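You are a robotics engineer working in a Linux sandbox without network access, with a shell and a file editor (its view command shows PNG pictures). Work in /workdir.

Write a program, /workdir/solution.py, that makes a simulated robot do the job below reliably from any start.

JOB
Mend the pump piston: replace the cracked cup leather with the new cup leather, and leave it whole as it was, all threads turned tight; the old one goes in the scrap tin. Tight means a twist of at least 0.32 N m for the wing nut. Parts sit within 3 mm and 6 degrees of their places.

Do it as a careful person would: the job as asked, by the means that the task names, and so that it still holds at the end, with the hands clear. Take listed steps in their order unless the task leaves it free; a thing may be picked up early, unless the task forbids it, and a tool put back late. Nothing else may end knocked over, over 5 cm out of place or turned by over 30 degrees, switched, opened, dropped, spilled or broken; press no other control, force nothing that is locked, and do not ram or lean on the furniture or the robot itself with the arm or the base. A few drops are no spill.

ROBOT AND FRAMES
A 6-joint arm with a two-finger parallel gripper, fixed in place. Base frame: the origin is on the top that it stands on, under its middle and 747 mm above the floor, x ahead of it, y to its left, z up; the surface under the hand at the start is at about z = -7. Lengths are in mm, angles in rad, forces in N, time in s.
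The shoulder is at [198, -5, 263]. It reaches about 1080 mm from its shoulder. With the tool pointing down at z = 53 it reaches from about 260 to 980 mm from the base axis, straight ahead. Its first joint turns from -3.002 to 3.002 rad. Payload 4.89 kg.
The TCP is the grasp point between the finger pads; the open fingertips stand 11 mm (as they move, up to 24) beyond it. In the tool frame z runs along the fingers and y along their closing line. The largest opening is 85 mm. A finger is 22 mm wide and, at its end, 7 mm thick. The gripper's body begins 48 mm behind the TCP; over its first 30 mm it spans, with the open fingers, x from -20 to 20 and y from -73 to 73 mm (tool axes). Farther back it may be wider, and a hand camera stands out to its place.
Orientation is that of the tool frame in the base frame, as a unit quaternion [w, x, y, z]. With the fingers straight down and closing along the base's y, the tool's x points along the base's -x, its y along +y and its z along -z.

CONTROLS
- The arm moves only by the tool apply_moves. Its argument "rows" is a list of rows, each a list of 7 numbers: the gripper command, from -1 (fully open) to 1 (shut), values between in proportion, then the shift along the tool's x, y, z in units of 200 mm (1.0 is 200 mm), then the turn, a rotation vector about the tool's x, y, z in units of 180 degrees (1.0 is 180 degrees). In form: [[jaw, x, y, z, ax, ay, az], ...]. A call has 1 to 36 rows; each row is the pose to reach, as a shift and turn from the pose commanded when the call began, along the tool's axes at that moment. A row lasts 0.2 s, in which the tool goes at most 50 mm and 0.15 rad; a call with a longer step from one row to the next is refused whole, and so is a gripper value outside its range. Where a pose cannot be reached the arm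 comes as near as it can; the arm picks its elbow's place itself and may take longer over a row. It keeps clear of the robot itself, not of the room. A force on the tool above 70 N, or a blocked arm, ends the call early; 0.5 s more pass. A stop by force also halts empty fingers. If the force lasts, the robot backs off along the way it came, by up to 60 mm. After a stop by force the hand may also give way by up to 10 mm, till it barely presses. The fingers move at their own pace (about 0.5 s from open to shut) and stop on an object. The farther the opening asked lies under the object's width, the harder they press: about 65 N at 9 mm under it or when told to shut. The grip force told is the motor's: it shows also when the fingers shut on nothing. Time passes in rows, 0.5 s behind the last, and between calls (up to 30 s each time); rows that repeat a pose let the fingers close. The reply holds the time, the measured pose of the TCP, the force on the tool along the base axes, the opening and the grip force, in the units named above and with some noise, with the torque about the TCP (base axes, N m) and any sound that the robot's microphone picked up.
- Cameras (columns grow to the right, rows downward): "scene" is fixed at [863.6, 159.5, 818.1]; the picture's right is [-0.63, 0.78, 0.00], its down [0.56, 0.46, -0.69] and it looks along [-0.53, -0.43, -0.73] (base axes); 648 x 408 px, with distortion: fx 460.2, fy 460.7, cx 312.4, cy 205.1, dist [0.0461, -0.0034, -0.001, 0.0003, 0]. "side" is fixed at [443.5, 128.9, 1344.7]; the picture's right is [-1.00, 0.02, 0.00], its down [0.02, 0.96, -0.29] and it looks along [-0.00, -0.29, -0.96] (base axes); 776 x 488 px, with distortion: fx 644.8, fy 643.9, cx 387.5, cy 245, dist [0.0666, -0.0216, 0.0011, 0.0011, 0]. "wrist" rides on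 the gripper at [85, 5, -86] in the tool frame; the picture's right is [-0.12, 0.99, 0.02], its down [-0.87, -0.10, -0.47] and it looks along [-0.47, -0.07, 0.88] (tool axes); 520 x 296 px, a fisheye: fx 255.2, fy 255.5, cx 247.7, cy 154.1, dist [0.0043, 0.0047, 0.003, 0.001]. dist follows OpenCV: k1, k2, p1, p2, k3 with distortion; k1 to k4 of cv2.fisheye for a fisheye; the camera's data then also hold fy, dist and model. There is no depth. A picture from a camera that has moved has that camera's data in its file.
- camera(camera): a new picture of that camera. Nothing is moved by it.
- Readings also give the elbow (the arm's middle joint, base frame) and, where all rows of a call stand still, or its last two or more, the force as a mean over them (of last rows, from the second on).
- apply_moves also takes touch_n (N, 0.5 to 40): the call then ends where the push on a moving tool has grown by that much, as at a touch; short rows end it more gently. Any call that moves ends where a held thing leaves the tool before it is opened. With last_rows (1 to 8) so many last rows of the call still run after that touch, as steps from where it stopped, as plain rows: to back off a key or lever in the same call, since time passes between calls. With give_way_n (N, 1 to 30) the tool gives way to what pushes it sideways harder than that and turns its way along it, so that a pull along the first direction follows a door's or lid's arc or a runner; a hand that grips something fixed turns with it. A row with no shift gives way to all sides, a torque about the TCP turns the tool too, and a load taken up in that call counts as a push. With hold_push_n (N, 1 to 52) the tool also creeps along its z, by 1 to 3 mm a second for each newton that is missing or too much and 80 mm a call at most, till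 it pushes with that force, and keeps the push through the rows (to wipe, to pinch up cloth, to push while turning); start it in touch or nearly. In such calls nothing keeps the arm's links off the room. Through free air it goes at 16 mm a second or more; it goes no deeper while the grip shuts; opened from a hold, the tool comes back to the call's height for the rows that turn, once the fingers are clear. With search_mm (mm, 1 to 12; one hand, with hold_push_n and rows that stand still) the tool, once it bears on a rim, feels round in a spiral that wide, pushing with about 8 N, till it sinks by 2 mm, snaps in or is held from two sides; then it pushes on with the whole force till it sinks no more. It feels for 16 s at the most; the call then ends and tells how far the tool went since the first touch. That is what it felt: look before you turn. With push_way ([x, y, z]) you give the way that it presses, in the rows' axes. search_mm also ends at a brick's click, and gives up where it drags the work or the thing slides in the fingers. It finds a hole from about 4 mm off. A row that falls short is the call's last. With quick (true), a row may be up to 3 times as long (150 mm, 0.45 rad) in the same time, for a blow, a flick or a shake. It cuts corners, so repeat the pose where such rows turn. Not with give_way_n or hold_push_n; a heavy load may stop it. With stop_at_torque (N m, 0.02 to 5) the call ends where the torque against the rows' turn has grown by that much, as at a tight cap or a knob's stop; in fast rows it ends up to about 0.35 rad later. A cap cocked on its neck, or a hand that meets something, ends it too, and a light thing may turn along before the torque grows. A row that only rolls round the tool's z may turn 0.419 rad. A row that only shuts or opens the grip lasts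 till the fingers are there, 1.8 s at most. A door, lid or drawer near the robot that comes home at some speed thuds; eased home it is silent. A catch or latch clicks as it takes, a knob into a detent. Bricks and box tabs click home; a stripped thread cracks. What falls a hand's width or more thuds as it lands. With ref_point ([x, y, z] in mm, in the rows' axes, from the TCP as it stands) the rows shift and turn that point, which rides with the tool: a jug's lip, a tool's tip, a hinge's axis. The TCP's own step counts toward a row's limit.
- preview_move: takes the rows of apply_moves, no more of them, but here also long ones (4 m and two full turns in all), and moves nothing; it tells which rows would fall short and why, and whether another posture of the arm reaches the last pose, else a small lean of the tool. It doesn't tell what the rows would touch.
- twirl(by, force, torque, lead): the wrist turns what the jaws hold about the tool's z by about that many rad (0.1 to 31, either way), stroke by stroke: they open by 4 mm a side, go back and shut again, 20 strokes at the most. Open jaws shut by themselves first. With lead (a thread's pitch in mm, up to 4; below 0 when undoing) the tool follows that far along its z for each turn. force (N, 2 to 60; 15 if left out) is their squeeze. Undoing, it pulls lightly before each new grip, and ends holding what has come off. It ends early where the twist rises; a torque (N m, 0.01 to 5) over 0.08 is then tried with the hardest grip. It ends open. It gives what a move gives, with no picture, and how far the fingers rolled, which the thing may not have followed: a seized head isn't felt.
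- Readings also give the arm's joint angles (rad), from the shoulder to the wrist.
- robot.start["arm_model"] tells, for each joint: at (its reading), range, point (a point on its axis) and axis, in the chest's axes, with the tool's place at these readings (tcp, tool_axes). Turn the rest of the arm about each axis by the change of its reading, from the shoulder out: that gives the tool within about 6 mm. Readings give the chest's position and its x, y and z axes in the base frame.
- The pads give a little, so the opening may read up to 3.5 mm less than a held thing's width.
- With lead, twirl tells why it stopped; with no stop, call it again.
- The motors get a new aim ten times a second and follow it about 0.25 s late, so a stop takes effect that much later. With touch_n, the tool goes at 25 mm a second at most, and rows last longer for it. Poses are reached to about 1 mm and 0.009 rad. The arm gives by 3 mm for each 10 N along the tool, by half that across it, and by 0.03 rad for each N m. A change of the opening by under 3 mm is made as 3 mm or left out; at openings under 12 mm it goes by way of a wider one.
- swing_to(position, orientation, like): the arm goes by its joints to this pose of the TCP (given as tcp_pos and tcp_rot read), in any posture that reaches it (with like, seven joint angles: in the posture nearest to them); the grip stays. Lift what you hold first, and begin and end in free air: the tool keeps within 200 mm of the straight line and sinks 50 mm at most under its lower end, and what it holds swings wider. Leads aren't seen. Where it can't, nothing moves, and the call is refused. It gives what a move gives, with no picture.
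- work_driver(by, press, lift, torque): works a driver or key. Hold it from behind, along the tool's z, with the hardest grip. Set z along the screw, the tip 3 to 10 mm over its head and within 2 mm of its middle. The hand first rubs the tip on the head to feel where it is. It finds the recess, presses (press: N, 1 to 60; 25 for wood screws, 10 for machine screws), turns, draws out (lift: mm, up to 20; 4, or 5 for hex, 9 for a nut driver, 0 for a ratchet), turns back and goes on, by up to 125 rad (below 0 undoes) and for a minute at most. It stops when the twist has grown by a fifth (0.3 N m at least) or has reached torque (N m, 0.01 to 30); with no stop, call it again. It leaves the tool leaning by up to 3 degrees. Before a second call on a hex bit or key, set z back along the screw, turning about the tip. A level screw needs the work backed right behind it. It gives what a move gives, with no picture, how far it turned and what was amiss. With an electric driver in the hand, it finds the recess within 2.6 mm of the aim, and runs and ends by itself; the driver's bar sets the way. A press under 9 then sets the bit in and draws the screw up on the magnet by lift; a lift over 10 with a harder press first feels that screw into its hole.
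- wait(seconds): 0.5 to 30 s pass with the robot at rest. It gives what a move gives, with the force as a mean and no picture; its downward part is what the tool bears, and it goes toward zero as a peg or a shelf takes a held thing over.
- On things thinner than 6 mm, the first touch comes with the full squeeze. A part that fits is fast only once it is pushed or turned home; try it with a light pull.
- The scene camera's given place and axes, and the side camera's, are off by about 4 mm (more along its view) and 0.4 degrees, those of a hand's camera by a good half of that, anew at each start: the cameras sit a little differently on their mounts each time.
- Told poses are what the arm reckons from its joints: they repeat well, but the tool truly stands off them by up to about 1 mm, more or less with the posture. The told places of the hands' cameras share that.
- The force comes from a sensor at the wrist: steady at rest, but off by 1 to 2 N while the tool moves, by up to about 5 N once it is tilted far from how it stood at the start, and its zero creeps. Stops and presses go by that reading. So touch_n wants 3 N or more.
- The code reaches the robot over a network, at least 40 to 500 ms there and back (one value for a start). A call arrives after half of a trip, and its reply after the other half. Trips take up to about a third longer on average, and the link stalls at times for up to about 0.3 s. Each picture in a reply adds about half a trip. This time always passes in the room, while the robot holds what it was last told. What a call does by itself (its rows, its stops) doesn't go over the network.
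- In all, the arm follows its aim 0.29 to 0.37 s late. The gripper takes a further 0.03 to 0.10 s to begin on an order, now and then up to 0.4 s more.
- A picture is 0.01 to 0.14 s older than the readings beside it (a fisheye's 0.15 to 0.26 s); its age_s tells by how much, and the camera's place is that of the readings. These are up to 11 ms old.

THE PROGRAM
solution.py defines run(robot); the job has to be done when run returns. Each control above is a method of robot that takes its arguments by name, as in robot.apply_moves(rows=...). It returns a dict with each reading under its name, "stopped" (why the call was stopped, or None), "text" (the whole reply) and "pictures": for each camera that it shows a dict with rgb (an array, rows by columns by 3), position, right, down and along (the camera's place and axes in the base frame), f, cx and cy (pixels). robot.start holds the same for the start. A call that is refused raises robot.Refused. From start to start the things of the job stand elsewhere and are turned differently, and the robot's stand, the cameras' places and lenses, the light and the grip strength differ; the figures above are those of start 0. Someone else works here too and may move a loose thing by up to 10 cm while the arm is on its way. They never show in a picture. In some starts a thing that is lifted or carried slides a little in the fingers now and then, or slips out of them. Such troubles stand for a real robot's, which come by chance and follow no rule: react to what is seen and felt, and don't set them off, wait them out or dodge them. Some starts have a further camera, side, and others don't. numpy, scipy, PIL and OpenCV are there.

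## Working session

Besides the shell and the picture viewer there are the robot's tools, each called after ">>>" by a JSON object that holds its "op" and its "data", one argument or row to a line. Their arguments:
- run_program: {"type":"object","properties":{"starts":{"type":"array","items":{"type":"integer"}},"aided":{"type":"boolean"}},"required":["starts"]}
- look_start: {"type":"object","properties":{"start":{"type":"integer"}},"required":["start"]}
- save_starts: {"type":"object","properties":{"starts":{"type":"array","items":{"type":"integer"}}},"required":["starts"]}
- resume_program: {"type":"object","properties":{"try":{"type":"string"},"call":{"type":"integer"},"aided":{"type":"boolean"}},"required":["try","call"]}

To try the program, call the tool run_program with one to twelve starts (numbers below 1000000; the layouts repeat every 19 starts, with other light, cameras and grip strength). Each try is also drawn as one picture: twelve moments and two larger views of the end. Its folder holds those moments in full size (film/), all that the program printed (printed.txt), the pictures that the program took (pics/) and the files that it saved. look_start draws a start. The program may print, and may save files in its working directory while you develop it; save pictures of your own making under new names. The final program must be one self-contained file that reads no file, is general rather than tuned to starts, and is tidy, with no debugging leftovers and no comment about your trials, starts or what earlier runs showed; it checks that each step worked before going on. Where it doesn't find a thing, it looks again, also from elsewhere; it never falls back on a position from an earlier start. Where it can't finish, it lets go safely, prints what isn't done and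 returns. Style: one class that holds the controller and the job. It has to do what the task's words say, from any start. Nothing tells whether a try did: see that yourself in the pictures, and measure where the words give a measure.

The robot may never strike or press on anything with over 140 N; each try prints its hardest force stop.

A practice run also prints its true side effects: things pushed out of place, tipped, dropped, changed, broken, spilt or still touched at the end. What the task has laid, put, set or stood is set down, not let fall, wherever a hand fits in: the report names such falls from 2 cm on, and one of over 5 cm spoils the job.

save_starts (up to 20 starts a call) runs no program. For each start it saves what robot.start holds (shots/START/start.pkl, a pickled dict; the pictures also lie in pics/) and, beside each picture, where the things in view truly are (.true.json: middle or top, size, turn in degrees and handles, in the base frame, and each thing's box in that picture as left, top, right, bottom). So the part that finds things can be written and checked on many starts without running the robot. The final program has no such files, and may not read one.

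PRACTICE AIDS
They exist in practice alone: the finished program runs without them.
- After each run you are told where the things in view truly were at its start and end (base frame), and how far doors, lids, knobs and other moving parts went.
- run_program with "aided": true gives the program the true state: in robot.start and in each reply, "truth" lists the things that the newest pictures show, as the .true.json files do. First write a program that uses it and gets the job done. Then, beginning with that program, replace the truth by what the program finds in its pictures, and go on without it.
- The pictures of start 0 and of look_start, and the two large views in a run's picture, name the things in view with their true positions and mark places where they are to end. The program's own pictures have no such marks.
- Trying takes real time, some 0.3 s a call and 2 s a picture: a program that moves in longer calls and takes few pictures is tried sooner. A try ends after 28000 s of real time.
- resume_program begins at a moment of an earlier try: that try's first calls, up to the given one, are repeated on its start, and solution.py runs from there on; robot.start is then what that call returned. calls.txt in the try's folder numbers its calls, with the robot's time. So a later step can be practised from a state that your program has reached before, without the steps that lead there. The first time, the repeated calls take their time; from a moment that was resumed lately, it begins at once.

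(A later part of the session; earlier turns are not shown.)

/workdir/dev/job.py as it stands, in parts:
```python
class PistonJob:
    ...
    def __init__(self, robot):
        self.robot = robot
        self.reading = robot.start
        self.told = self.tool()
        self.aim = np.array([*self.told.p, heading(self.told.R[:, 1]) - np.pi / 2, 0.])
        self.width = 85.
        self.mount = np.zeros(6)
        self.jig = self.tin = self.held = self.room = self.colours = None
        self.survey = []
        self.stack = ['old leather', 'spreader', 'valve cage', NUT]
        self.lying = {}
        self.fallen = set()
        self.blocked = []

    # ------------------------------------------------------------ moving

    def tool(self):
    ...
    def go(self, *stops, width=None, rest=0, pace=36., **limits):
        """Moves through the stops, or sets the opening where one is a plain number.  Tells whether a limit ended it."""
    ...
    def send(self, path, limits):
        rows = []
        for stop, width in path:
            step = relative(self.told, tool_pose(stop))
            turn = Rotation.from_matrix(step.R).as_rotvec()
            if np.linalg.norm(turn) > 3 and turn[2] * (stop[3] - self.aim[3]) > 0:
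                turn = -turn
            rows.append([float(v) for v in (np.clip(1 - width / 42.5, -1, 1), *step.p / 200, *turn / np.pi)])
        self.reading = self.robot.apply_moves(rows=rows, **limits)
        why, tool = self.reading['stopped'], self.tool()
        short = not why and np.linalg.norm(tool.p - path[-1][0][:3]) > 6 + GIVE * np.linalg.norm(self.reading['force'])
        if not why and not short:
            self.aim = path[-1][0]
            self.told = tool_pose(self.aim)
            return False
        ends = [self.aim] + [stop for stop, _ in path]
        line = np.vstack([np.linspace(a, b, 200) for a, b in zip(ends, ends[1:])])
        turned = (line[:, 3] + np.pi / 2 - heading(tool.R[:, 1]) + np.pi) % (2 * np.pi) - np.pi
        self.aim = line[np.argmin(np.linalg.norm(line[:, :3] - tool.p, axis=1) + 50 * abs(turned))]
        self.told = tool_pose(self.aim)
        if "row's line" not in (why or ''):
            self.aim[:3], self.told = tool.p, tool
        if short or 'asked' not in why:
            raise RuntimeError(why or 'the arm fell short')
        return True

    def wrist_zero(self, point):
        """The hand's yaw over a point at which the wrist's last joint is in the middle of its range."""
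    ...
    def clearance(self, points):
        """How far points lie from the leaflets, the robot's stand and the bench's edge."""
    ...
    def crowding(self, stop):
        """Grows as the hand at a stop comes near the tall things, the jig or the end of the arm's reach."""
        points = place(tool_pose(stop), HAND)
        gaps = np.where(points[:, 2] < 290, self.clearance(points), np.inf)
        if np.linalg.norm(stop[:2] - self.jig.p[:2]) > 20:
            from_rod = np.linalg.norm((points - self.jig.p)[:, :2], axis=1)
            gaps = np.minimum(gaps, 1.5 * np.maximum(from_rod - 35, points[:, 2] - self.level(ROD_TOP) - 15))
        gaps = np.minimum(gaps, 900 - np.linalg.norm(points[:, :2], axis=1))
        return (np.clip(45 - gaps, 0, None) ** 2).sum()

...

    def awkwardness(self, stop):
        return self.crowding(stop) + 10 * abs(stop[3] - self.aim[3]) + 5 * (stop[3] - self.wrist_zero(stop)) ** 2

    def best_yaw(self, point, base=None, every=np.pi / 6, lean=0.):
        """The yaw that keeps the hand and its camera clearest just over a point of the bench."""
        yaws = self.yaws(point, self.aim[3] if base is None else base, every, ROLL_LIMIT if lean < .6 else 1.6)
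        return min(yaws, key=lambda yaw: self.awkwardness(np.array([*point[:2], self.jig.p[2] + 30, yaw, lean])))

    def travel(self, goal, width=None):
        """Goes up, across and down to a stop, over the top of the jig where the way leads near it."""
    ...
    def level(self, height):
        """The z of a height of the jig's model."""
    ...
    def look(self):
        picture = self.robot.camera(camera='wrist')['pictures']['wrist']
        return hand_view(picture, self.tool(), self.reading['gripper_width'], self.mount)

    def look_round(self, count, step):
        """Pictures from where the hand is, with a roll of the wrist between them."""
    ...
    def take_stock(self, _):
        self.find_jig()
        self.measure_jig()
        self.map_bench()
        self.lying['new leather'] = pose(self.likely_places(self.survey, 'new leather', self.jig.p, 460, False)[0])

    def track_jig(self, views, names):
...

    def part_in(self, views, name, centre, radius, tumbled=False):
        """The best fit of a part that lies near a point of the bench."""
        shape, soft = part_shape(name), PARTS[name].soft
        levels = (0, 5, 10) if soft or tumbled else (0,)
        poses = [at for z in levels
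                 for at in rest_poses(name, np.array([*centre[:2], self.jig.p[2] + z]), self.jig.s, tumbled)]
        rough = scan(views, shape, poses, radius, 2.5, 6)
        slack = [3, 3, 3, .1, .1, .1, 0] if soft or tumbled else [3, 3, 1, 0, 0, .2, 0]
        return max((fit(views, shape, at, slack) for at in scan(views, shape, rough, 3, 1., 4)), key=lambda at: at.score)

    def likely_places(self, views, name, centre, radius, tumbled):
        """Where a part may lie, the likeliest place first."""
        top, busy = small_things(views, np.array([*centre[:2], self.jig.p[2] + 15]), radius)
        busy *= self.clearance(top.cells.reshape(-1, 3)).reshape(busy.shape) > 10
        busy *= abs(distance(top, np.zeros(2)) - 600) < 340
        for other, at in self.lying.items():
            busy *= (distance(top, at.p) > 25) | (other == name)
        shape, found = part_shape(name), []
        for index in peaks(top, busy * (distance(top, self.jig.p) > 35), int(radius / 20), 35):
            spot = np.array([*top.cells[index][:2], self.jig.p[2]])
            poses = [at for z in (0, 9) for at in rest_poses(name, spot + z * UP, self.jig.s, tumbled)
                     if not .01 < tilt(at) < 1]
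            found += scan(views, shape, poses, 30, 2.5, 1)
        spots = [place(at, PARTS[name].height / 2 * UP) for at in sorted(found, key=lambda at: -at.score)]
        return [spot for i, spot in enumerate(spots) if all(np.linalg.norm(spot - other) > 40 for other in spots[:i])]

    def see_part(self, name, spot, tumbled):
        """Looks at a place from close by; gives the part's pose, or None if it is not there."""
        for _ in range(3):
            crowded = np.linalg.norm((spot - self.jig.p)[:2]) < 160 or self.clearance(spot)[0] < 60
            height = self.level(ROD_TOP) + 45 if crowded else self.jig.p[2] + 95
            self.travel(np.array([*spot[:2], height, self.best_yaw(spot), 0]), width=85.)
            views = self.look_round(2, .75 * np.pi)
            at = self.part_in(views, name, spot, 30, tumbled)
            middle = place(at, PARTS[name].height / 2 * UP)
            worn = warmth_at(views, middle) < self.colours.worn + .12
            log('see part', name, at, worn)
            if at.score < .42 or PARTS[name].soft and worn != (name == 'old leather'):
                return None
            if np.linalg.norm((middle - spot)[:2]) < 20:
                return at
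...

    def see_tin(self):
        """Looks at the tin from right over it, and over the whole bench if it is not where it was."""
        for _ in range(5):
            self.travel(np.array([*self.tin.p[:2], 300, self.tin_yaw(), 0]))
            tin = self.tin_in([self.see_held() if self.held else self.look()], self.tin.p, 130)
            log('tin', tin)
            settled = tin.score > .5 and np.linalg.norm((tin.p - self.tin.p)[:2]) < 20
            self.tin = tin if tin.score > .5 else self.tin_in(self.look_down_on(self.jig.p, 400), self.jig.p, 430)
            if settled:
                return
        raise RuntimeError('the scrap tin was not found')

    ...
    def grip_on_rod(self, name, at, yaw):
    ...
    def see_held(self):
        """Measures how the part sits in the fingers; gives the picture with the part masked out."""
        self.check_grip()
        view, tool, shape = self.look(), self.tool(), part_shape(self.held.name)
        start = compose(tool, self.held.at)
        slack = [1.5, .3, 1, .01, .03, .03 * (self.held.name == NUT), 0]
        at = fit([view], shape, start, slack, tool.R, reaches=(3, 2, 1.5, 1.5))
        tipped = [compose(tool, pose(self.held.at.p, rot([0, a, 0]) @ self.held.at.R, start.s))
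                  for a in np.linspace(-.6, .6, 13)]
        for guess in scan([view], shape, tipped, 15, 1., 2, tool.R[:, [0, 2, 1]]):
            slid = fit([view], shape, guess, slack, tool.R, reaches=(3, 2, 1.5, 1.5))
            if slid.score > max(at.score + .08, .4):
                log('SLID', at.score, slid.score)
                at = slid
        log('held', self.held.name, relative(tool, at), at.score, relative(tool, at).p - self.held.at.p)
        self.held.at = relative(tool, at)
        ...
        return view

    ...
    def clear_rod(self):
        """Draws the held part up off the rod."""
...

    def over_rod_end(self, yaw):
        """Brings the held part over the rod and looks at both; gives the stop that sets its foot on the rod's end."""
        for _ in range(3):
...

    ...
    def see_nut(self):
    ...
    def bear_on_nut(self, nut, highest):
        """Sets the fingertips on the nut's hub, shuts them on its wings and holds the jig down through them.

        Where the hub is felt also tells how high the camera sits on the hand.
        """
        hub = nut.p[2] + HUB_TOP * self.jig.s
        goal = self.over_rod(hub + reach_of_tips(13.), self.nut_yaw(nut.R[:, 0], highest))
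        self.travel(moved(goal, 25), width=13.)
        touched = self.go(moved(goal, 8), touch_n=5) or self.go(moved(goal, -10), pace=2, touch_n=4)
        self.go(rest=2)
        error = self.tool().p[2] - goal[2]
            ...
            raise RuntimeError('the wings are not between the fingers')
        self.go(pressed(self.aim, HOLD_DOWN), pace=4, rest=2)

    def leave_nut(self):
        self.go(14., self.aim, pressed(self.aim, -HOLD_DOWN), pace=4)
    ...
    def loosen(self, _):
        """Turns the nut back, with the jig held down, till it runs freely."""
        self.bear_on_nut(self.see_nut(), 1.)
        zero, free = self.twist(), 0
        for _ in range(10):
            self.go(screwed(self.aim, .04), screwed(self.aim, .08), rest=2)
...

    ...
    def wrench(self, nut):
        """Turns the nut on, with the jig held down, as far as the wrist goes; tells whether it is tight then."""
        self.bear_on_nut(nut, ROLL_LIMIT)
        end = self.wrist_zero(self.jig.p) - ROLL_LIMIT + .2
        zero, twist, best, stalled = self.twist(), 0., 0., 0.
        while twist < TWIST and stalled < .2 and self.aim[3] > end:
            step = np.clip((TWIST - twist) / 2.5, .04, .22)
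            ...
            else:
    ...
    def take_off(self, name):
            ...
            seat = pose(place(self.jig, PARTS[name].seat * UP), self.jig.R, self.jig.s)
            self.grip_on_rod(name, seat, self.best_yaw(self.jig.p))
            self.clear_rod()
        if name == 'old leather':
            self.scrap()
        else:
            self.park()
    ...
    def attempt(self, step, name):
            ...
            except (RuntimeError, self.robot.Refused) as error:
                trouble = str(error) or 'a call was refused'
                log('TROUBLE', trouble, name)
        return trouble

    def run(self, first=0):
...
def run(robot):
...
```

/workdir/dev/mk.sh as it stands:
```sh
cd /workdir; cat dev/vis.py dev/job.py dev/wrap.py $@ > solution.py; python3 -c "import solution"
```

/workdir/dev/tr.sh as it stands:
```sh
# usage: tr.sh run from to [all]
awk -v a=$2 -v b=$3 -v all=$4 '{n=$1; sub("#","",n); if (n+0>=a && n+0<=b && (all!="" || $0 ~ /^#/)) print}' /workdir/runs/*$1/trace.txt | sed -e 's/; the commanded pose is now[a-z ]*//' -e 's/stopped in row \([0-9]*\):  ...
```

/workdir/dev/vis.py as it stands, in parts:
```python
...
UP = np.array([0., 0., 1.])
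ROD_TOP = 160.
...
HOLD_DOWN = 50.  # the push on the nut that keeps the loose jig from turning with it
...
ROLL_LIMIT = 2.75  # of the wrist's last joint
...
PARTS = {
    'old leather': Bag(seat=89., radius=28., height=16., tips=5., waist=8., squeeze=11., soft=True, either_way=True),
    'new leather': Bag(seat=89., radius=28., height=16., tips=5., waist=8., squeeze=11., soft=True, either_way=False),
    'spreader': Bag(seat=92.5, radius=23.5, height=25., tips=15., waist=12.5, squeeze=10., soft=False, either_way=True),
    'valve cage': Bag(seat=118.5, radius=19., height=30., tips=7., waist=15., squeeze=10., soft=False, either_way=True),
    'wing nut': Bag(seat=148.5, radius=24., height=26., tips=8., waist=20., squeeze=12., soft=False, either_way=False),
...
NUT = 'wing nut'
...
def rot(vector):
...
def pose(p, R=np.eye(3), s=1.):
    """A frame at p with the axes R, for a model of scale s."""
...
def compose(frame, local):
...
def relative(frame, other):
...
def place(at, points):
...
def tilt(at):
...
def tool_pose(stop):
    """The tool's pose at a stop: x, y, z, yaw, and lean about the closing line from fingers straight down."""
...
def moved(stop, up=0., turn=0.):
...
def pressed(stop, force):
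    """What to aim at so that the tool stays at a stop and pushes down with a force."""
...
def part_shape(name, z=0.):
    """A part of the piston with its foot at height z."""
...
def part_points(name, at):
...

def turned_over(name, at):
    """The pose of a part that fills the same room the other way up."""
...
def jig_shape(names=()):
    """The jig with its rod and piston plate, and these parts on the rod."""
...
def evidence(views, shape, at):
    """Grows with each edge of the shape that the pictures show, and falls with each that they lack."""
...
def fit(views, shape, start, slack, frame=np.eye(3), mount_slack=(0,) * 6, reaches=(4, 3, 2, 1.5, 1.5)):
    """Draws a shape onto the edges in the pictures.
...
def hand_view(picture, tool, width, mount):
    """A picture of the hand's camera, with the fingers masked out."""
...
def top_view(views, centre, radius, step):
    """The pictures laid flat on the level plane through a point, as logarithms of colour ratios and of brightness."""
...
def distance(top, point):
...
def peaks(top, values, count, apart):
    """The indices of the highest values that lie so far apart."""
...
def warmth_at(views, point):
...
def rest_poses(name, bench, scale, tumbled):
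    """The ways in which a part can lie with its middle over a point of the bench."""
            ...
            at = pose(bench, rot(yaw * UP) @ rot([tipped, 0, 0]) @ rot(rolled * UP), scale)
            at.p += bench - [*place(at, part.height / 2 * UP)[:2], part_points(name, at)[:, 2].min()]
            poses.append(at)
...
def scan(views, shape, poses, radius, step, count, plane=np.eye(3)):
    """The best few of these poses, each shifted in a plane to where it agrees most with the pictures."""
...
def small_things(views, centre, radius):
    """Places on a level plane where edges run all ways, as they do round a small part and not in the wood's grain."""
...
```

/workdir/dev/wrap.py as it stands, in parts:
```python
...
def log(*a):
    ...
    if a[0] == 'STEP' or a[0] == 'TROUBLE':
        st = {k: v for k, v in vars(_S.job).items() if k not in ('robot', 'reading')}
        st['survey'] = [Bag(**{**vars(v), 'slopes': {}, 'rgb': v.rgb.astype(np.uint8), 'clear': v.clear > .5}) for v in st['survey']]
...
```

```bash
cd /workdir && cp dev/vis.py dev/vis_v2.py && cp dev/job.py dev/job_v2.py && python3 - <<'EOF'
import re
j=open('dev/job.py').read()
def rep(a,b,cnt=1):
    global j
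    assert j.count(a)==cnt,(a,j.count(a))
    j=j.replace(a,b)
# A resync
rep("""        self.aim = line[np.argmin(np.linalg.norm(line[:, :3] - tool.p, axis=1) + 50 * abs(turned))]
        self.told = tool_pose(self.aim)
        if "row's line" not in (why or ''):
            self.aim[:3], self.told = tool.p, tool
        if short or 'asked' not in why:
            raise RuntimeError(why or 'the arm fell short')
""","""        nearest = np.argmin(np.linalg.norm(line[:, :3] - tool.p, axis=1) + 50 * abs(turned))
        self.aim, self.told = line[nearest], tool_pose(line[nearest])
        if "row's line" not in (why or ''):
            self.aim[:3], self.told = tool.p, tool
        if short or 'asked' not in why:
            self.aim[3:] = self.aim[3] - turned[nearest], round(np.arctan2(tool.R[2, 0], -tool.R[2, 2]) * 20) / 20
            raise RuntimeError(why or 'the arm fell short')
""")
# B body clearance + shunned
rep("""        gaps = np.minimum(gaps, 900 - np.linalg.norm(points[:, :2], axis=1))
""","""        from_base = np.linalg.norm(points[:, :2], axis=1)
        gaps = np.min([gaps, 900 - from_base, 2 * (from_base - 215)], axis=0)
""")
rep("""the tall things, the jig or the end of the arm's reach.""","""the tall things, the jig or the ends of the arm's reach.""")
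rep("""    def awkwardness(self, stop):
        return self.crowding(stop) + 10 * abs(stop[3] - self.aim[3]) + 5 * (stop[3] - self.wrist_zero(stop)) ** 2
""","""    def awkwardness(self, stop):
        \"\"\"Grows with a stop's crowding, its likeness to one where a step went wrong, and the turn that it takes.\"\"\"
        gaps = [relative(tool_pose([*stop[:2], *other[2:3], *stop[3:]]), tool_pose(other)) for other in self.shunned]
        likeness = sum(np.exp(-(gap.p @ gap.p) / 900 - 12 * (2 - abs(gap.R[1, 1]) - gap.R[2, 2])) for gap in gaps)
        return (self.crowding(stop) + 1500 * likeness
                + 10 * abs(stop[3] - self.aim[3]) + 5 * (stop[3] - self.wrist_zero(stop)) ** 2)
""")
rep("""        self.blocked = []
""","""        self.blocked = []
        self.shunned = []
""")
rep("""                trouble = str(error) or 'a call was refused'
""","""                trouble = str(error) or 'a call was refused'
                self.shunned.append(self.aim)
""")
# D slides
rep("""            if slid.score > max(at.score + .08, .4):
""","""            if slid.score > max(at.score + .08, .4) and slid.p[2] < start.p[2] + 2.5:
""")
rep("""        tipped = [compose(tool, pose(self.held.at.p, rot([0, a, 0]) @ self.held.at.R, start.s))
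                  for a in np.linspace(-.6, .6, 13)]
        for guess in scan([view], shape, tipped, 15, 1., 2, tool.R[:, [0, 2, 1]]):
""","""        sunk = [pose(start.p - 8 * UP, rot(a * tool.R[:, 1]) @ start.R, start.s) for a in np.linspace(-.6, .6, 13)]
        for guess in scan([view], shape, sunk, 11, 1., 2, tool.R[:, [0, 2, 1]]):
""")
# F torque zero
rep("""        self.travel(moved(goal, 25), width=13.)
        touched =""","""        self.travel(moved(goal, 25), width=13.)
        zero = self.twist()
        touched =""")
rep("""        self.go(pressed(self.aim, HOLD_DOWN), pace=4, rest=2)
""","""        self.go(pressed(self.aim, HOLD_DOWN), pace=4, rest=2)
        return zero
""")
rep("""        Where the hub is felt also tells how high the camera sits on the hand.
""","""        Where the hub is felt also tells how high the camera sits on the hand.  Gives the twist read in free air.
""")
rep("""        self.bear_on_nut(self.see_nut(), 1.)
        zero, free = self.twist(), 0
""","""        zero, free = self.bear_on_nut(self.see_nut(), 1.), 0
""")
rep("""        self.bear_on_nut(nut, ROLL_LIMIT)
        end = self.wrist_zero(self.jig.p) - ROLL_LIMIT + .2
        zero, twist, best, stalled = self.twist(), 0., 0., 0.
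""","""        zero = self.bear_on_nut(nut, ROLL_LIMIT)
        end = self.wrist_zero(self.jig.p) - ROLL_LIMIT + .2
        twist = best = stalled = 0.
""")
open('dev/job.py','w').write(j)
EOF
grep -n "bear_on_nut\|travel" runs/027_start87/trace.txt | head -12 | cut -c1-150; W=140 sh dev/tr.sh 027_start87 22 42 all
```

```text
16:   19 t34 travel r6 p[413.0 -277.7 199.7] y-110.5 j0.96 F[0.00 0.00 0.30] T[0.03 0.01 0.00] w85.1 g0  
19:   23 t41 travel r9 p[412.9 -277.5 196.0] y-46.2 j-0.16 F[0.00 -0.10 0.10] T[0.03 0.00 0.01] w13.1 g0  
20:   24 t43 bear_on_nut r1 p[413.0 -277.7 179.3] y-46.2 j-0.16 F[-0.20 0.00 0.40] T[0.02 -0.01 -0.01] w13.1 g0  
21:   25 t44 bear_on_nut r9 p[413.2 -277.9 169.9] y-46.2 j-0.16 F[-0.40 0.30 0.60] T[-0.02 -0.07 0.02] w13.1 g0 stopped in row 7: the force on the too
22:   26 t46 bear_on_nut r2 p[413.2 -277.9 169.9] y-46.2 j-0.16 F[-0.16 0.05 0.56] T[0.00 -0.03 0.02] w13.1 g0  
24:   27 t47 bear_on_nut r3 p[413.1 -278.1 170.1] y-46.1 j-0.17 F[-0.79 -0.59 0.70] T[0.01 0.00 0.09] w5.6 g33  
25:   28 t50 bear_on_nut r8 p[412.9 -277.8 169.9] y-45.9 j-0.17 F[-0.88 -1.80 51.8] T[0.14 0.14 0.14] w5.6 g32  
42:   44 t77 travel r4 p[413.2 -277.6 197.7] y-0.1 j-0.97 F[0.10 -0.20 0.50] T[0.04 0.01 0.00] w85.1 g0  
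45:   48 t82 travel r6 p[413.2 -277.5 197.4] y-120.3 j1.13 F[0.01 -0.16 0.16] T[0.03 -0.02 0.00] w85.1 g0  
48:   52 t88 travel r6 p[412.5 -277.4 194.6] y-1.5 j-0.95 F[0.20 0.00 0.30] T[0.00 0.02 0.02] w12.8 g0  
49:   53 t90 bear_on_nut r1 p[412.8 -277.3 177.6] y-1.4 j-0.95 F[0.00 -0.20 0.10] T[0.04 -0.01 0.00] w12.8 g0  
50:   54 t91 bear_on_nut r9 p[413.0 -277.8 170.1] y-1.4 j-0.95 F[-0.20 -0.10 0.80] T[0.04 -0.02 0.01] w12.8 g0 stopped in row 6: the force on the tool
#22 see jig wing nut True <[412.7 -277.3 -7.53] y135.5 t0.0 sc0.47> 0.51 348.3 230.0 [0.15 -0.02 0.00] | wing nut [412 -277] z132 y-45 t0 | 
   23 t41 travel r9 p[412.9 -277.5 196.0] y-46.2 j-0.16 F[0.00 -0.10 0.10] T[0.03 0.00 0.01] w13.1 g0  
   24 t43 bear_on_nut r1 p[413.0 -277.7 179.3] y-46.2 j-0.16 F[-0.20 0.00 0.40] T[0.02 -0.01 -0.01] w13.1 g0  
   25 t44 bear_on_nut r9 p[413.2 -277.9 169.9] y-46.2 j-0.16 F[-0.40 0.30 0.60] T[-0.02 -0.07 0.02] w13.1 g0 touch7 
   26 t46 bear_on_nut r2 p[413.2 -277.9 169.9] y-46.2 j-0.16 F[-0.16 0.05 0.56] T[0.00 -0.03 0.02] w13.1 g0  
#26 felt True -1.23 | piston jig [412 -277] z-8 y-45 t0 | wing nut [412 -277] z132 y-45 t0
   27 t47 bear_on_nut r3 p[413.1 -278.1 170.1] y-46.1 j-0.17 F[-0.79 -0.59 0.70] T[0.01 0.00 0.09] w5.6 g33  
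   28 t50 bear_on_nut r8 p[412.9 -277.8 169.9] y-45.9 j-0.17 F[-0.88 -1.80 51.8] T[0.14 0.14 0.14] w5.6 g32  
   29 t51 loosen r5 p[412.9 -277.8 169.9] y-42.6 j-0.23 F[-0.36 -1.72 52.2] T[0.24 0.18 -0.56] w5.9 g32  
   30 t53 loosen r5 p[412.9 -277.7 169.9] y-37.1 j-0.32 F[-0.98 -1.96 52.5] T[0.21 0.07 -0.05] w5.9 g33  
   31 t55 loosen r5 p[412.9 -277.6 169.9] y-32.5 j-0.40 F[-0.83 -2.17 52.0] T[0.24 0.14 -0.04] w5.9 g33  
   32 t56 loosen r5 p[412.9 -277.6 169.9] y-27.8 j-0.48 F[-0.96 -2.16 52.5] T[0.28 0.15 -0.05] w5.9 g32  
   33 t58 loosen r5 p[412.9 -277.5 169.9] y-23.4 j-0.56 F[-1.16 -2.00 52.4] T[0.26 0.08 -0.03] w5.9 g32  
   34 t60 loosen r5 p[412.9 -277.5 169.9] y-18.6 j-0.64 F[-0.99 -2.61 52.3] T[0.30 0.14 -0.04] w5.9 g32  
   35 t62 loosen r5 p[412.9 -277.5 169.9] y-14.3 j-0.72 F[-1.25 -2.17 52.3] T[0.24 0.12 -0.05] w5.9 g32  
   36 t63 loosen r5 p[412.9 -277.4 169.9] y-9.6 j-0.80 F[-1.96 -1.55 54.8] T[0.19 0.12 -0.05] w5.9 g32  
   37 t65 loosen r5 p[412.9 -277.4 170.0] y-5.0 j-0.89 F[-1.48 1.48 55.4] T[0.26 -0.11 -0.04] w5.9 g33  
   38 t67 loosen r5 p[412.9 -277.4 170.0] y-0.6 j-0.96 F[-2.32 1.87 55.9] T[0.19 -0.12 -0.04] w5.9 g33  
   39 t70 leave_nut r8 p[413.1 -277.5 170.1] y-0.1 j-0.97 F[0.10 0.00 1.40] T[0.02 0.01 0.01] w14.0 g0  
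   40 t71 rise r3 p[412.9 -277.6 197.9] y-0.1 j-0.97 F[0.34 0.07 0.07] T[0.03 0.05 -0.01] w14.0 g0  
#40 TROUBLE the wing nut does not come loose wing nut | wing nut [412 -277] z132 y0 t0
   41 t72 let_go r2 p[412.9 -277.6 197.8] y-0.1 j-0.97 F[0.54 -0.06 -0.35] T[0.04 0.08 0.00] w14.0 g0  
   42 t73 let_go r1 p[412.9 -277.6 197.8] y-0.1 j-0.97 F[0.48 -0.02 -0.32] T[0.01 0.08 0.00] w22.0 g0  
```

```bash
cd /workdir && python3 - <<'EOF'
j=open('dev/job.py').read()
def rep(a,b,cnt=1):
    global j
    assert j.count(a)==cnt,(a,j.count(a))
    j=j.replace(a,b)
a=j.index("    def part_in(self"); b=j.index("    def see_tin(self")
j=j[:a]+'''    def part_in(self, views, name, centre, radius, tumbled=False):
        """The best fit of a part that lies near a point of the bench."""
        shape, askew = part_shape(name), PARTS[name].soft or tumbled
        poses = [at for z in ((0, 5, 10) if askew else (0,))
                 for at in rest_poses(name, np.array([*centre[:2], self.jig.p[2] + z]), self.jig.s, tumbled)]
        rough = scan(views, shape, scan(views, shape, poses, radius, 2.5, 8), 3, 1., 5)
        slack = [3, 3, 3, .1, .1, .1, 0] if askew else [3, 3, 1, 0, 0, .2, 0]
        return max((fit(views, shape, at, slack) for at in rough), key=lambda at: at.score)

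    def likely_places(self, name, views, top, merit):
        """Those peaks of a map of the bench where a part may lie, the likeliest first."""
        merit = merit * (self.clearance(top.cells.reshape(-1, 3)).reshape(merit.shape) > 5)
        merit *= (abs(distance(top, np.zeros(2)) - 600) < 340) & (distance(top, self.jig.p) > 35)
        for other, at in self.lying.items():
            merit *= (distance(top, at.p) > 30) | (other == name)
        found = []
        for index in peaks(top, merit, 22, 35):
            if merit[index] > .25 * merit.max():
                spot = np.array([*top.cells[index][:2], self.jig.p[2]])
                poses = [at for z in (0, 9) for at in rest_poses(name, spot + z * UP, self.jig.s, name in self.fallen)
                         if not .01 < tilt(at) < 1]
                found += scan(views, part_shape(name), poses, 25, 2.5, 1)
        spots = [middle(name, at) for at in sorted(found, key=lambda at: -at.score)]
        return [spot for i, spot in enumerate(spots) if all(np.linalg.norm(spot - other) > 40 for other in spots[:i])]

    def see_part(self, name, spot):
        """Looks at a place from close by; gives the part's pose, or None if it is not there."""
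        part = PARTS[name]
        rivals = [other for other in ('new leather', 'spreader', 'valve cage') if PARTS[other].radius != part.radius]
        for _ in range(3):
            crowded = np.linalg.norm((spot - self.jig.p)[:2]) < 160 or self.clearance(spot)[0] < 60
            height = self.level(ROD_TOP) + 45 if crowded else self.jig.p[2] + 95
            self.travel(np.array([*spot[:2], height, self.best_yaw(spot), 0]), width=85.)
            views = self.look_round(2, .75 * np.pi)
            at = self.part_in(views, name, spot, 36, name in self.fallen)
            shift, spot = np.linalg.norm((middle(name, at) - spot)[:2]), middle(name, at)
            worn = warmth_at(views, spot) < self.colours.worn + .12
            log('see part', name, at, worn, [self.part_in(views, other, spot, 20).score for other in rivals])
            if at.score < .4 or part.soft and worn != (name == 'old leather'):
                break
            if any(self.part_in(views, other, spot, 20).score > at.score for other in rivals):
                break
            if shift < 20:
                return at
        return None

    def places_to_try(self, name):
        """Where a part was last seen; then where the bench has changed since the survey; then any small thing."""
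        if name in self.lying:
            yield self.lying[name].p
        views = []
        for old in self.survey:
            self.travel(old.stop, width=85.)
            views.append(self.look())
        centre = self.jig.p + 12 * UP
        yield from self.likely_places(name, views, *changes(self.survey, views, centre, 500))[:4]
        yield from self.likely_places(name, views, *small_things(views, centre, 480))[:3]

    def find_part(self, name):
        for spot in self.places_to_try(name):
            at = self.see_part(name, spot)
            if at:
                self.lying[name] = at
                return at
        raise RuntimeError(f'the {name} was not found')

'''+j[b:]
rep("""        self.lying['new leather'] = pose(self.likely_places(self.survey, 'new leather', self.jig.p, 460, False)[0])
""","""        places = self.likely_places('new leather', self.survey, *small_things(self.survey, self.jig.p + 15 * UP, 460))
        self.lying['new leather'] = pose(places[0])
""")
rep("""        return hand_view(picture, self.tool(), self.reading['gripper_width'], self.mount)
""","""        view = hand_view(picture, self.tool(), self.reading['gripper_width'], self.mount)
        view.stop = self.aim
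        return view
""")
rep("""            self.grip_on_rod(name, seat, self.best_yaw(self.jig.p))
            self.clear_rod()
""","""            self.grip_on_rod(name, seat, self.best_yaw(self.jig.p))
            if name == 'spreader':
                self.check_leather_stays()
            self.clear_rod()
""")
rep("""    def over_rod_end(self, yaw):
""","""    def check_leather_stays(self):
        \"\"\"Lifts the held spreader most of the way, and looks whether the leather round it has stayed on the plate.\"\"\"
        self.go(moved(self.aim, 55 * self.jig.s), touch_n=11)
        views = [self.see_held()]
        log('stays', evidence(views, jig_shape(['old leather'])[2:], self.jig), evidence(views, jig_shape()[2:], self.jig))
        if evidence(views, jig_shape(['old leather'])[2:], self.jig) < evidence(views, jig_shape()[2:], self.jig):
            raise RuntimeError('the old leather clings to the spreader')

    def over_rod_end(self, yaw):
""")
open('dev/job.py','w').write(j)
v=open('dev/vis.py').read()
v=v.replace('''def turned_over(name, at):''','''def middle(name, at):
    return place(at, PARTS[name].height / 2 * UP)


def turned_over(name, at):''')
v=v.replace("at.p += bench - [*place(at, part.height / 2 * UP)[:2], part_points(name, at)[:, 2].min()]","at.p += bench - [*middle(name, at)[:2], part_points(name, at)[:, 2].min()]")
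v+='''

def changes(before, after, centre, radius):
    """How much each place on a level plane differs between two sets of pictures that were taken from the same poses."""
    gaps = []
    for old, new in zip(before, after):
        was, top = (top_view([view], centre, radius, 2.5) for view in (old, new))
        gap = np.dstack([top.light - was.light, 3 * (top.red - was.red), 2 * (top.yellow - was.yellow)])
        gap = np.minimum(np.linalg.norm(gap - np.median(gap[top.seen], axis=0), axis=-1) - .08, .4).clip(0)
        gaps.append(np.where(top.seen & was.seen, cv2.GaussianBlur(gap * top.seen * was.seen, (0, 0), 4), np.inf))
    return top, np.nan_to_num(np.min(gaps, axis=0), posinf=0.)
'''
open('dev/vis.py','w').write(v)
EOF
cat > dev/x4.py <<'EOF'


def _dev(job):
    """Deliberate drops: lets go of a part in the air, part way to its place."""
    rng = np.random.default_rng(int(abs(job.reading['tcp_pos'][0] * 10 + job.reading['joint angles'][0] * 1e5)))
    todo = {n: rng.uniform(.25, 1.) for n in (NUT, 'valve cage', 'spreader', 'old leather', 'new leather')}
    travel = job.travel
    def drop(goal, width=None):
        h = job.held
        if h and h.name in todo and np.linalg.norm((goal - job.aim)[:2]) > 100:
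            f = todo.pop(h.name)
            if h.name == 'new leather': f = 1 - f
            z = max(job.aim[2], job.level(ROD_TOP) + 55)
            mid = job.aim + f * (goal - job.aim); mid[2] = z; mid[4] = 0
            d = (goal - job.aim) * [1, 1, 0, 0, 0]; d *= 30 / np.linalg.norm(d)
            w = job.width
            log('DROP', h.name, mid)
            job.go(moved(job.aim, z - job.aim[2]), mid - d, 70., mid, mid + d, rest=3)
            job.go(w, rest=2)
            log('DROPPED', h.name)
            raise RuntimeError('dropped')
        return travel(goal, width)
    job.travel = drop
    job.run()
EOF
sh dev/mk.sh
```

```text
(no output)
```

>>> {"op": "run_program", "data": {
  "starts": [83,85,87],
  "aided": true
}}

```text
start 83: the program ran to its end; ended at 751 s after 362 calls; force stops 0; side effects: none; picture: runs/030_start83/film.png
truly, at the start (base frame, mm): piston jig middle [460.0, -273.0, 69.0], turned -172.0 degrees; piston plate middle [460.0, -273.0, 72.0], turned -172.0 degrees; cup leather middle [713.0, -268.0, 8.0], turned 96.0 degrees; brass spreader middle [460.0, -273.0, 93.0], turned -172.0 degrees; valve cage middle [460.0, -273.0, 119.0], turned -172.0 degrees; wing nut middle [460.0, -273.0, 145.0], turned -172.0 degrees; cracked cup leather middle [460.0, -273.0, 85.0], turned -172.0 degrees; scrap tin top [208.0, -341.0, 0.0], turned 180.0 degrees
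truly, at the end (base frame, mm): piston jig middle [459.0, -273.0, 69.0], turned -172.0 degrees; piston plate middle [458.0, -273.0, 72.0], turned -173.0 degrees; cup leather middle [459.0, -274.0, 84.0], turned -25.0 degrees; brass spreader middle [459.0, -273.0, 93.0], turned 158.0 degrees; valve cage middle [459.0, -273.0, 119.0], turned -173.0 degrees; wing nut middle [459.0, -273.0, 145.0], turned -179.0 degrees; cracked cup leather middle [211.0, -341.0, 7.0], turned 20.0 degrees; scrap tin top [208.0, -341.0, 0.0], turned 180.0 degrees; spares board middle [672.0, -358.0, 0.0], turned -159.0 degrees; scrap tin middle [208.0, -341.0, 11.0], turned 180.0 degrees; pump piston leaflet middle [207.0, -538.0, 119.0], turned 171.0 degrees

start 85: the program ran to its end; ended at 671 s after 336 calls; force stops 0; side effects: none; picture: runs/030_start85/film.png
truly, at the start (base frame, mm): piston jig middle [500.0, -218.0, 68.0], turned 117.0 degrees; piston plate middle [500.0, -218.0, 71.0], turned 117.0 degrees; cup leather middle [691.0, -174.0, 1.0], turned -41.0 degrees; brass spreader middle [500.0, -218.0, 91.0], turned 117.0 degrees; valve cage middle [500.0, -218.0, 117.0], turned 117.0 degrees; wing nut middle [500.0, -218.0, 144.0], turned 117.0 degrees; cracked cup leather middle [500.0, -218.0, 83.0], turned 117.0 degrees; scrap tin top [289.0, -224.0, -3.0], turned -178.0 degrees; pump piston leaflet middle [280.0, -455.0, 131.0], turned -178.0 degrees; scrap tin middle [289.0, -224.0, 8.0], turned -178.0 degrees
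truly, at the end (base frame, mm): piston jig middle [502.0, -215.0, 68.0], turned 117.0 degrees; piston plate middle [502.0, -215.0, 71.0], turned 117.0 degrees; cup leather middle [502.0, -215.0, 83.0], turned -42.0 degrees; brass spreader middle [502.0, -215.0, 91.0], turned 114.0 degrees; valve cage middle [502.0, -215.0, 117.0], turned 147.0 degrees; wing nut middle [502.0, -215.0, 143.0], turned 84.0 degrees; cracked cup leather middle [286.0, -222.0, 5.0], turned 124.0 degrees; scrap tin top [289.0, -224.0, -3.0], turned -178.0 degrees; spares board middle [680.0, -256.0, -2.0], turned 167.0 degrees; scrap tin middle [289.0, -224.0, 8.0], turned -178.0 degrees; pump piston leaflet middle [280.0, -455.0, 131.0], turned -178.0 degrees

start 87: the program ran to its end; ended at 635 s after 326 calls; force stops 0; side effects: none; picture: runs/030_start87/film.png
truly, at the start (base frame, mm): piston jig middle [412.0, -277.0, 67.0], turned -45.0 degrees; piston plate middle [412.0, -277.0, 71.0], turned -45.0 degrees; cup leather middle [366.0, -107.0, -1.0], turned 86.0 degrees; brass spreader middle [412.0, -277.0, 91.0], turned -45.0 degrees; valve cage middle [412.0, -277.0, 118.0], turned -45.0 degrees; wing nut middle [412.0, -277.0, 145.0], turned -45.0 degrees; cracked cup leather middle [412.0, -277.0, 83.0], turned -45.0 degrees; scrap tin top [618.0, -407.0, -4.0], turned -42.0 degrees; scrap tin middle [618.0, -407.0, 7.0], turned -42.0 degrees; spares board middle [267.0, -87.0, -4.0], turned -44.0 degrees
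truly, at the end (base frame, mm): piston jig middle [414.0, -276.0, 67.0], turned -45.0 degrees; piston plate middle [414.0, -276.0, 71.0], turned -45.0 degrees; cup leather middle [414.0, -276.0, 83.0], turned 85.0 degrees; brass spreader middle [414.0, -276.0, 91.0], turned -76.0 degrees; valve cage middle [414.0, -275.0, 118.0], turned -45.0 degrees; wing nut middle [414.0, -276.0, 144.0], turned -96.0 degrees; cracked cup leather middle [618.0, -409.0, 3.0], turned -62.0 degrees; scrap tin top [618.0, -407.0, -4.0], turned -42.0 degrees; scrap tin middle [618.0, -407.0, 7.0], turned -42.0 degrees; spares board middle [267.0, -87.0, -4.0], turned -44.0 degrees
```

```bash
cd /workdir && cat > dev/ev.sh <<'EOF'
# usage: ev.sh runprefix [pattern]
for d in /workdir/runs/$1*; do echo "== $(basename $d)"; grep -E "^#[0-9]+ (${2:-TROUBLE|SLID|stays|tight|DROP})|Traceback|Error|^cpu" $d/trace.txt | sed -e 's/ s0\.9[0-9]*//g' -e 's/ s1\.0[0-9]*//g' -e 's/stopped in row [0-9]*: //' | cut -c1-${W:-130}; cat $d/printed.txt | grep -i stopped; done
EOF
sh dev/ev.sh 030; W=170 sh dev/ev.sh 030 "see part"
```

```text
== 030_start83
#106 stays 11.9 42.7
#106 TROUBLE the old leather clings to the spreader spreader | spreader [459 -273] z131 y-172 t0
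#126 stays 36.2 11.8
#145 SLID 0.58 0.68
#179 TROUBLE the spreader is not in the fingers spreader | spreader [462 -78] z-4 y-171 t0
#329 tight 0.06 0.06 0.00 | piston jig [459 -273] z-4 y-172 t0 | wing nut [459 -273] z133 y-27 t0
#354 tight 0.60 0.57 0.04 | piston jig [459 -273] z-4 y-172 t0 | wing nut [459 -273] z133 y-179 t0
cpu 34
== 030_start85
#104 stays 13.0 -10.5
#139 SLID -0.01 0.59
#156 TROUBLE the held thing left the tool; the commanded pose is now the measured one spreader | spreader [403 -80] z-6 y114 t0
#279 tight 0.06 0.06 0.00 | piston jig [501 -217] z-6 y117 t0 | wing nut [501 -217] z132 y-13 t0
#306 tight 0.08 0.08 0.00 | piston jig [502 -216] z-6 y117 t0 | wing nut [502 -216] z131 y161 t0
#328 tight 0.73 0.73 0.00 | piston jig [502 -215] z-6 y117 t0 | wing nut [502 -215] z131 y84 t0
cpu 25
== 030_start87
#108 stays 39.6 3.42
#272 tight 0.04 0.04 0.00 | piston jig [413 -276] z-8 y-45 t0 | wing nut [413 -276] z133 y153 t0
#298 tight 0.06 0.06 0.00 | piston jig [414 -276] z-8 y-45 t0 | wing nut [414 -276] z132 y-24 t0
#318 tight 0.67 0.67 0.00 | piston jig [414 -276] z-8 y-45 t0 | wing nut [414 -276] z132 y-96 t0
cpu 25
== 030_start83
#156 see part new leather <[711.9 -269.8 -0.49] y135.4 t12.5 sc0.92> False [0.46 0.28] | new leather [713 -268] z-8 y96 t13
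#176 see part spreader <[519.1 -107.6 -3.84] y0.2 t0.0 sc0.78> True [0.28 0.28] | spreader [519 -107] z-4 y-172 t0
#190 see part spreader <[542.1 -119.2 15.6] y-0.8 t87.8 sc0.37> False [0.06 0.10] | spreader [462 -78] z-4 y-171 t0
#202 see part spreader <[461.7 -78.8 -3.98] y0.0 t0.8 sc0.80> True [0.30 0.26] | spreader [462 -78] z-4 y-171 t0
#222 see part valve cage <[400.5 -108.3 -4.91] y-0.0 t0.0 sc0.67> True [0.16 0.19] | valve cage [401 -108] z-4 y-172 t0
#241 see part wing nut <[600.1 -168.3 -4.78] y103.1 t0.0 sc0.60> False [0.22 0.16 0.14] | wing nut [600 -168] z-4 y-77 t0
cpu 34
== 030_start85
#133 see part new leather <[691.2 -173.6 -6.87] y-0.1 t0.9 sc0.93> False [0.49 0.37] | new leather [691 -174] z-6 y-41 t0
#152 see part spreader <[399.4 -73.5 -5.41] y-0.2 t0.0 sc0.87> True [0.31 0.31] | spreader [399 -74] z-6 y118 t0
#167 see part spreader <[404.1 -79.9 -5.81] y-0.1 t1.5 sc0.89> False [0.31 0.33] | spreader [403 -80] z-6 y114 t0
#187 see part valve cage <[600.9 -73.1 -6.04] y-0.0 t0.0 sc0.74> True [0.20 0.31] | valve cage [601 -74] z-6 y148 t0
#206 see part wing nut <[495.8 -43.0 -6.34] y110.2 t0.0 sc0.62> False [0.22 0.13 0.10] | wing nut [496 -43] z-6 y110 t0
cpu 25
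== 030_start87
#137 see part new leather <[366.2 -107.1 -8.63] y135.0 t0.5 sc0.82> False [0.43 0.31] | new leather [366 -107] z-8 y86 t0
#156 see part spreader <[322.1 -427.8 -7.68] y0.2 t0.0 sc0.71> False [0.23 0.25] | spreader [322 -427] z-8 y-75 t0
#175 see part valve cage <[238.3 -282.7 -8.92] y-0.1 t0.0 sc0.60> True [0.16 0.16] | valve cage [238 -282] z-8 y-44 t0
#194 see part wing nut <[423.9 -452.2 -8.75] y98.8 t0.0 sc0.59> False [0.20 0.08 0.08] | wing nut [424 -452] z-8 y-81 t0
cpu 25
```

```bash
cd /workdir && sh dev/mk.sh dev/x4.py
```

```text
(no output)
```

>>> {"op": "run_program", "data": {
  "starts": [95,96,97,98],
  "aided": true
}}

```text
start 95: the program ran to its end; ended at 0 s after 0 calls; force stops 0; side effects: none; picture: runs/031_start95/film.png
truly, at the start (base frame, mm): piston jig middle [516.0, -309.0, 70.0], turned 141.0 degrees; piston plate middle [516.0, -309.0, 74.0], turned 141.0 degrees; cup leather middle [686.0, -249.0, 10.0], turned 169.0 degrees; brass spreader middle [516.0, -309.0, 95.0], turned 141.0 degrees; valve cage middle [516.0, -309.0, 122.0], turned 141.0 degrees; wing nut middle [516.0, -309.0, 149.0], turned 141.0 degrees; cracked cup leather middle [516.0, -309.0, 86.0], turned 141.0 degrees; scrap tin top [289.0, -255.0, -3.0], turned 163.0 degrees; scrap tin middle [289.0, -255.0, 8.0], turned 163.0 degrees
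truly, at the end (base frame, mm): piston jig middle [516.0, -309.0, 70.0], turned 141.0 degrees; piston plate middle [516.0, -309.0, 74.0], turned 141.0 degrees; cup leather middle [686.0, -249.0, 10.0], turned 169.0 degrees; brass spreader middle [516.0, -309.0, 95.0], turned 141.0 degrees; valve cage middle [516.0, -309.0, 122.0], turned 141.0 degrees; wing nut middle [516.0, -309.0, 149.0], turned 141.0 degrees; cracked cup leather middle [516.0, -309.0, 86.0], turned 141.0 degrees; scrap tin top [289.0, -255.0, -3.0], turned 163.0 degrees; scrap tin middle [289.0, -255.0, 8.0], turned 163.0 degrees
Traceback (most recent call last):
  File "solution.py", line 1404, in run
    _dev(_S.job)
    ~~~~^^^^^^^^
  File "solution.py", line 1436, in _dev
    job.run()
    ~~~~~~~^^
  File "solution.py", line 1339, in run
    log('STEP', 11 - len(steps), steps[0][0])
    ~~~^^^^^^^^^^^^^^^^^^^^^^^^^^^^^^^^^^^^^^
  File "solution.py", line 1379, in log
    if len(_S.lines) < 3000: pickle.dump(st, open('state_%d.pkl' % _S.n, 'wb'))
                             ~~~~~~~~~~~^^^^^^^^^^^^^^^^^^^^^^^^^^^^^^^^^^^^^^^
AttributeError: Can't get local object '_dev.<locals>.drop'

start 96: the program ran to its end; ended at 0 s after 0 calls; force stops 0; side effects: none; picture: runs/031_start96/film.png
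truly, at the start (base frame, mm): piston jig middle [414.0, -192.0, 68.0], turned -69.0 degrees; piston plate middle [414.0, -192.0, 71.0], turned -69.0 degrees; cup leather middle [329.0, 123.0, 8.0], turned 133.0 degrees; brass spreader middle [414.0, -192.0, 93.0], turned -69.0 degrees; valve cage middle [414.0, -192.0, 120.0], turned -69.0 degrees; wing nut middle [414.0, -192.0, 147.0], turned -69.0 degrees; cracked cup leather middle [414.0, -192.0, 84.0], turned -69.0 degrees; scrap tin top [643.0, -302.0, -5.0], turned -70.0 degrees; frog game leaflet middle [547.0, 302.0, 122.0], turned -48.0 degrees; spares board middle [333.0, 86.0, -4.0], turned -41.0 degrees
truly, at the end (base frame, mm): piston jig middle [414.0, -192.0, 68.0], turned -69.0 degrees; piston plate middle [414.0, -192.0, 71.0], turned -69.0 degrees; cup leather middle [329.0, 123.0, 8.0], turned 133.0 degrees; brass spreader middle [414.0, -192.0, 93.0], turned -69.0 degrees; valve cage middle [414.0, -192.0, 120.0], turned -69.0 degrees; wing nut middle [414.0, -192.0, 147.0], turned -69.0 degrees; cracked cup leather middle [414.0, -192.0, 84.0], turned -69.0 degrees; scrap tin top [643.0, -302.0, -5.0], turned -70.0 degrees; frog game leaflet middle [547.0, 302.0, 122.0], turned -48.0 degrees; spares board middle [333.0, 86.0, -4.0], turned -41.0 degrees
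Traceback (most recent call last):
  File "solution.py", line 1404, in run
    _dev(_S.job)
    ~~~~^^^^^^^^
  File "solution.py", line 1436, in _dev
    job.run()
    ~~~~~~~^^
  File "solution.py", line 1339, in run
    log('STEP', 11 - len(steps), steps[0][0])
    ~~~^^^^^^^^^^^^^^^^^^^^^^^^^^^^^^^^^^^^^^
  File "solution.py", line 1379, in log
    if len(_S.lines) < 3000: pickle.dump(st, open('state_%d.pkl' % _S.n, 'wb'))
                             ~~~~~~~~~~~^^^^^^^^^^^^^^^^^^^^^^^^^^^^^^^^^^^^^^^
AttributeError: Can't get local object '_dev.<locals>.drop'

start 97: the program ran to its end; ended at 0 s after 0 calls; force stops 0; side effects: none; picture: runs/031_start97/film.png
truly, at the start (base frame, mm): piston jig middle [519.0, -301.0, 75.0], turned -137.0 degrees; piston plate middle [519.0, -301.0, 78.0], turned -137.0 degrees; cup leather middle [667.0, -183.0, 15.0], turned -128.0 degrees; brass spreader middle [519.0, -301.0, 100.0], turned -137.0 degrees; valve cage middle [519.0, -301.0, 127.0], turned -137.0 degrees; wing nut middle [519.0, -301.0, 155.0], turned -137.0 degrees; cracked cup leather middle [519.0, -301.0, 91.0], turned -137.0 degrees; scrap tin top [253.0, -238.0, 2.0], turned -163.0 degrees; spares board middle [725.0, -172.0, 2.0], turned 176.0 degrees; scrap tin middle [253.0, -238.0, 13.0], turned -163.0 degrees
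truly, at the end (base frame, mm): piston jig middle [519.0, -301.0, 75.0], turned -137.0 degrees; piston plate middle [519.0, -301.0, 78.0], turned -137.0 degrees; cup leather middle [667.0, -183.0, 15.0], turned -128.0 degrees; brass spreader middle [519.0, -301.0, 100.0], turned -137.0 degrees; valve cage middle [519.0, -301.0, 127.0], turned -137.0 degrees; wing nut middle [519.0, -301.0, 155.0], turned -137.0 degrees; cracked cup leather middle [519.0, -301.0, 91.0], turned -137.0 degrees; scrap tin top [253.0, -238.0, 2.0], turned -163.0 degrees; spares board middle [725.0, -172.0, 2.0], turned 176.0 degrees; scrap tin middle [253.0, -238.0, 13.0], turned -163.0 degrees
Traceback (most recent call last):
  File "solution.py", line 1404, in run
    _dev(_S.job)
    ~~~~^^^^^^^^
  File "solution.py", line 1436, in _dev
    job.run()
    ~~~~~~~^^
  File "solution.py", line 1339, in run
    log('STEP', 11 - len(steps), steps[0][0])
    ~~~^^^^^^^^^^^^^^^^^^^^^^^^^^^^^^^^^^^^^^
  File "solution.py", line 1379, in log
    if len(_S.lines) < 3000: pickle.dump(st, open('state_%d.pkl' % _S.n, 'wb'))
                             ~~~~~~~~~~~^^^^^^^^^^^^^^^^^^^^^^^^^^^^^^^^^^^^^^^
AttributeError: Can't get local object '_dev.<locals>.drop'

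start 98: the program ran to its end; ended at 0 s after 0 calls; force stops 0; side effects: none; picture: runs/031_start98/film.png
truly, at the start (base frame, mm): piston jig middle [230.0, -489.0, 77.0], turned -165.0 degrees; piston plate middle [230.0, -489.0, 81.0], turned -165.0 degrees; cup leather middle [267.0, -243.0, 17.0], turned -55.0 degrees; brass spreader middle [230.0, -489.0, 102.0], turned -165.0 degrees; valve cage middle [230.0, -489.0, 130.0], turned -165.0 degrees; wing nut middle [230.0, -489.0, 157.0], turned -165.0 degrees; cracked cup leather middle [230.0, -489.0, 93.0], turned -165.0 degrees; scrap tin top [223.0, -736.0, 3.0], turned -118.0 degrees
truly, at the end (base frame, mm): piston jig middle [230.0, -489.0, 77.0], turned -165.0 degrees; piston plate middle [230.0, -489.0, 81.0], turned -165.0 degrees; cup leather middle [267.0, -243.0, 17.0], turned -55.0 degrees; brass spreader middle [230.0, -489.0, 102.0], turned -165.0 degrees; valve cage middle [230.0, -489.0, 130.0], turned -165.0 degrees; wing nut middle [230.0, -489.0, 157.0], turned -165.0 degrees; cracked cup leather middle [230.0, -489.0, 93.0], turned -165.0 degrees; scrap tin top [223.0, -736.0, 3.0], turned -118.0 degrees
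Traceback (most recent call last):
  File "solution.py", line 1404, in run
    _dev(_S.job)
    ~~~~^^^^^^^^
  File "solution.py", line 1436, in _dev
    job.run()
    ~~~~~~~^^
  File "solution.py", line 1339, in run
    log('STEP', 11 - len(steps), steps[0][0])
    ~~~^^^^^^^^^^^^^^^^^^^^^^^^^^^^^^^^^^^^^^
  File "solution.py", line 1379, in log
    if len(_S.lines) < 3000: pickle.dump(st, open('state_%d.pkl' % _S.n, 'wb'))
                             ~~~~~~~~~~~^^^^^^^^^^^^^^^^^^^^^^^^^^^^^^^^^^^^^^^
AttributeError: Can't get local object '_dev.<locals>.drop'
```

```bash
cd /workdir; W=150 sh dev/ev.sh 031 "DROPPED|TROUBLE [^d]"
```

```text
== 031_start95
Traceback (most recent call last):
AttributeError: Can't get local object '_dev.<locals>.drop'
cpu 0
== 031_start96
Traceback (most recent call last):
AttributeError: Can't get local object '_dev.<locals>.drop'
cpu 0
== 031_start97
Traceback (most recent call last):
AttributeError: Can't get local object '_dev.<locals>.drop'
cpu 0
== 031_start98
Traceback (most recent call last):
AttributeError: Can't get local object '_dev.<locals>.drop'
cpu 0
```

```bash
cd /workdir && sed -i "s/if k not in ('robot', 'reading')}/if k not in ('robot', 'reading') and not callable(v)}/" dev/wrap.py && sh dev/mk.sh dev/x4.py; df -h /workdir | tail -1
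```

```text
/dev/vda        252G  3.9G   78G   5% /
```

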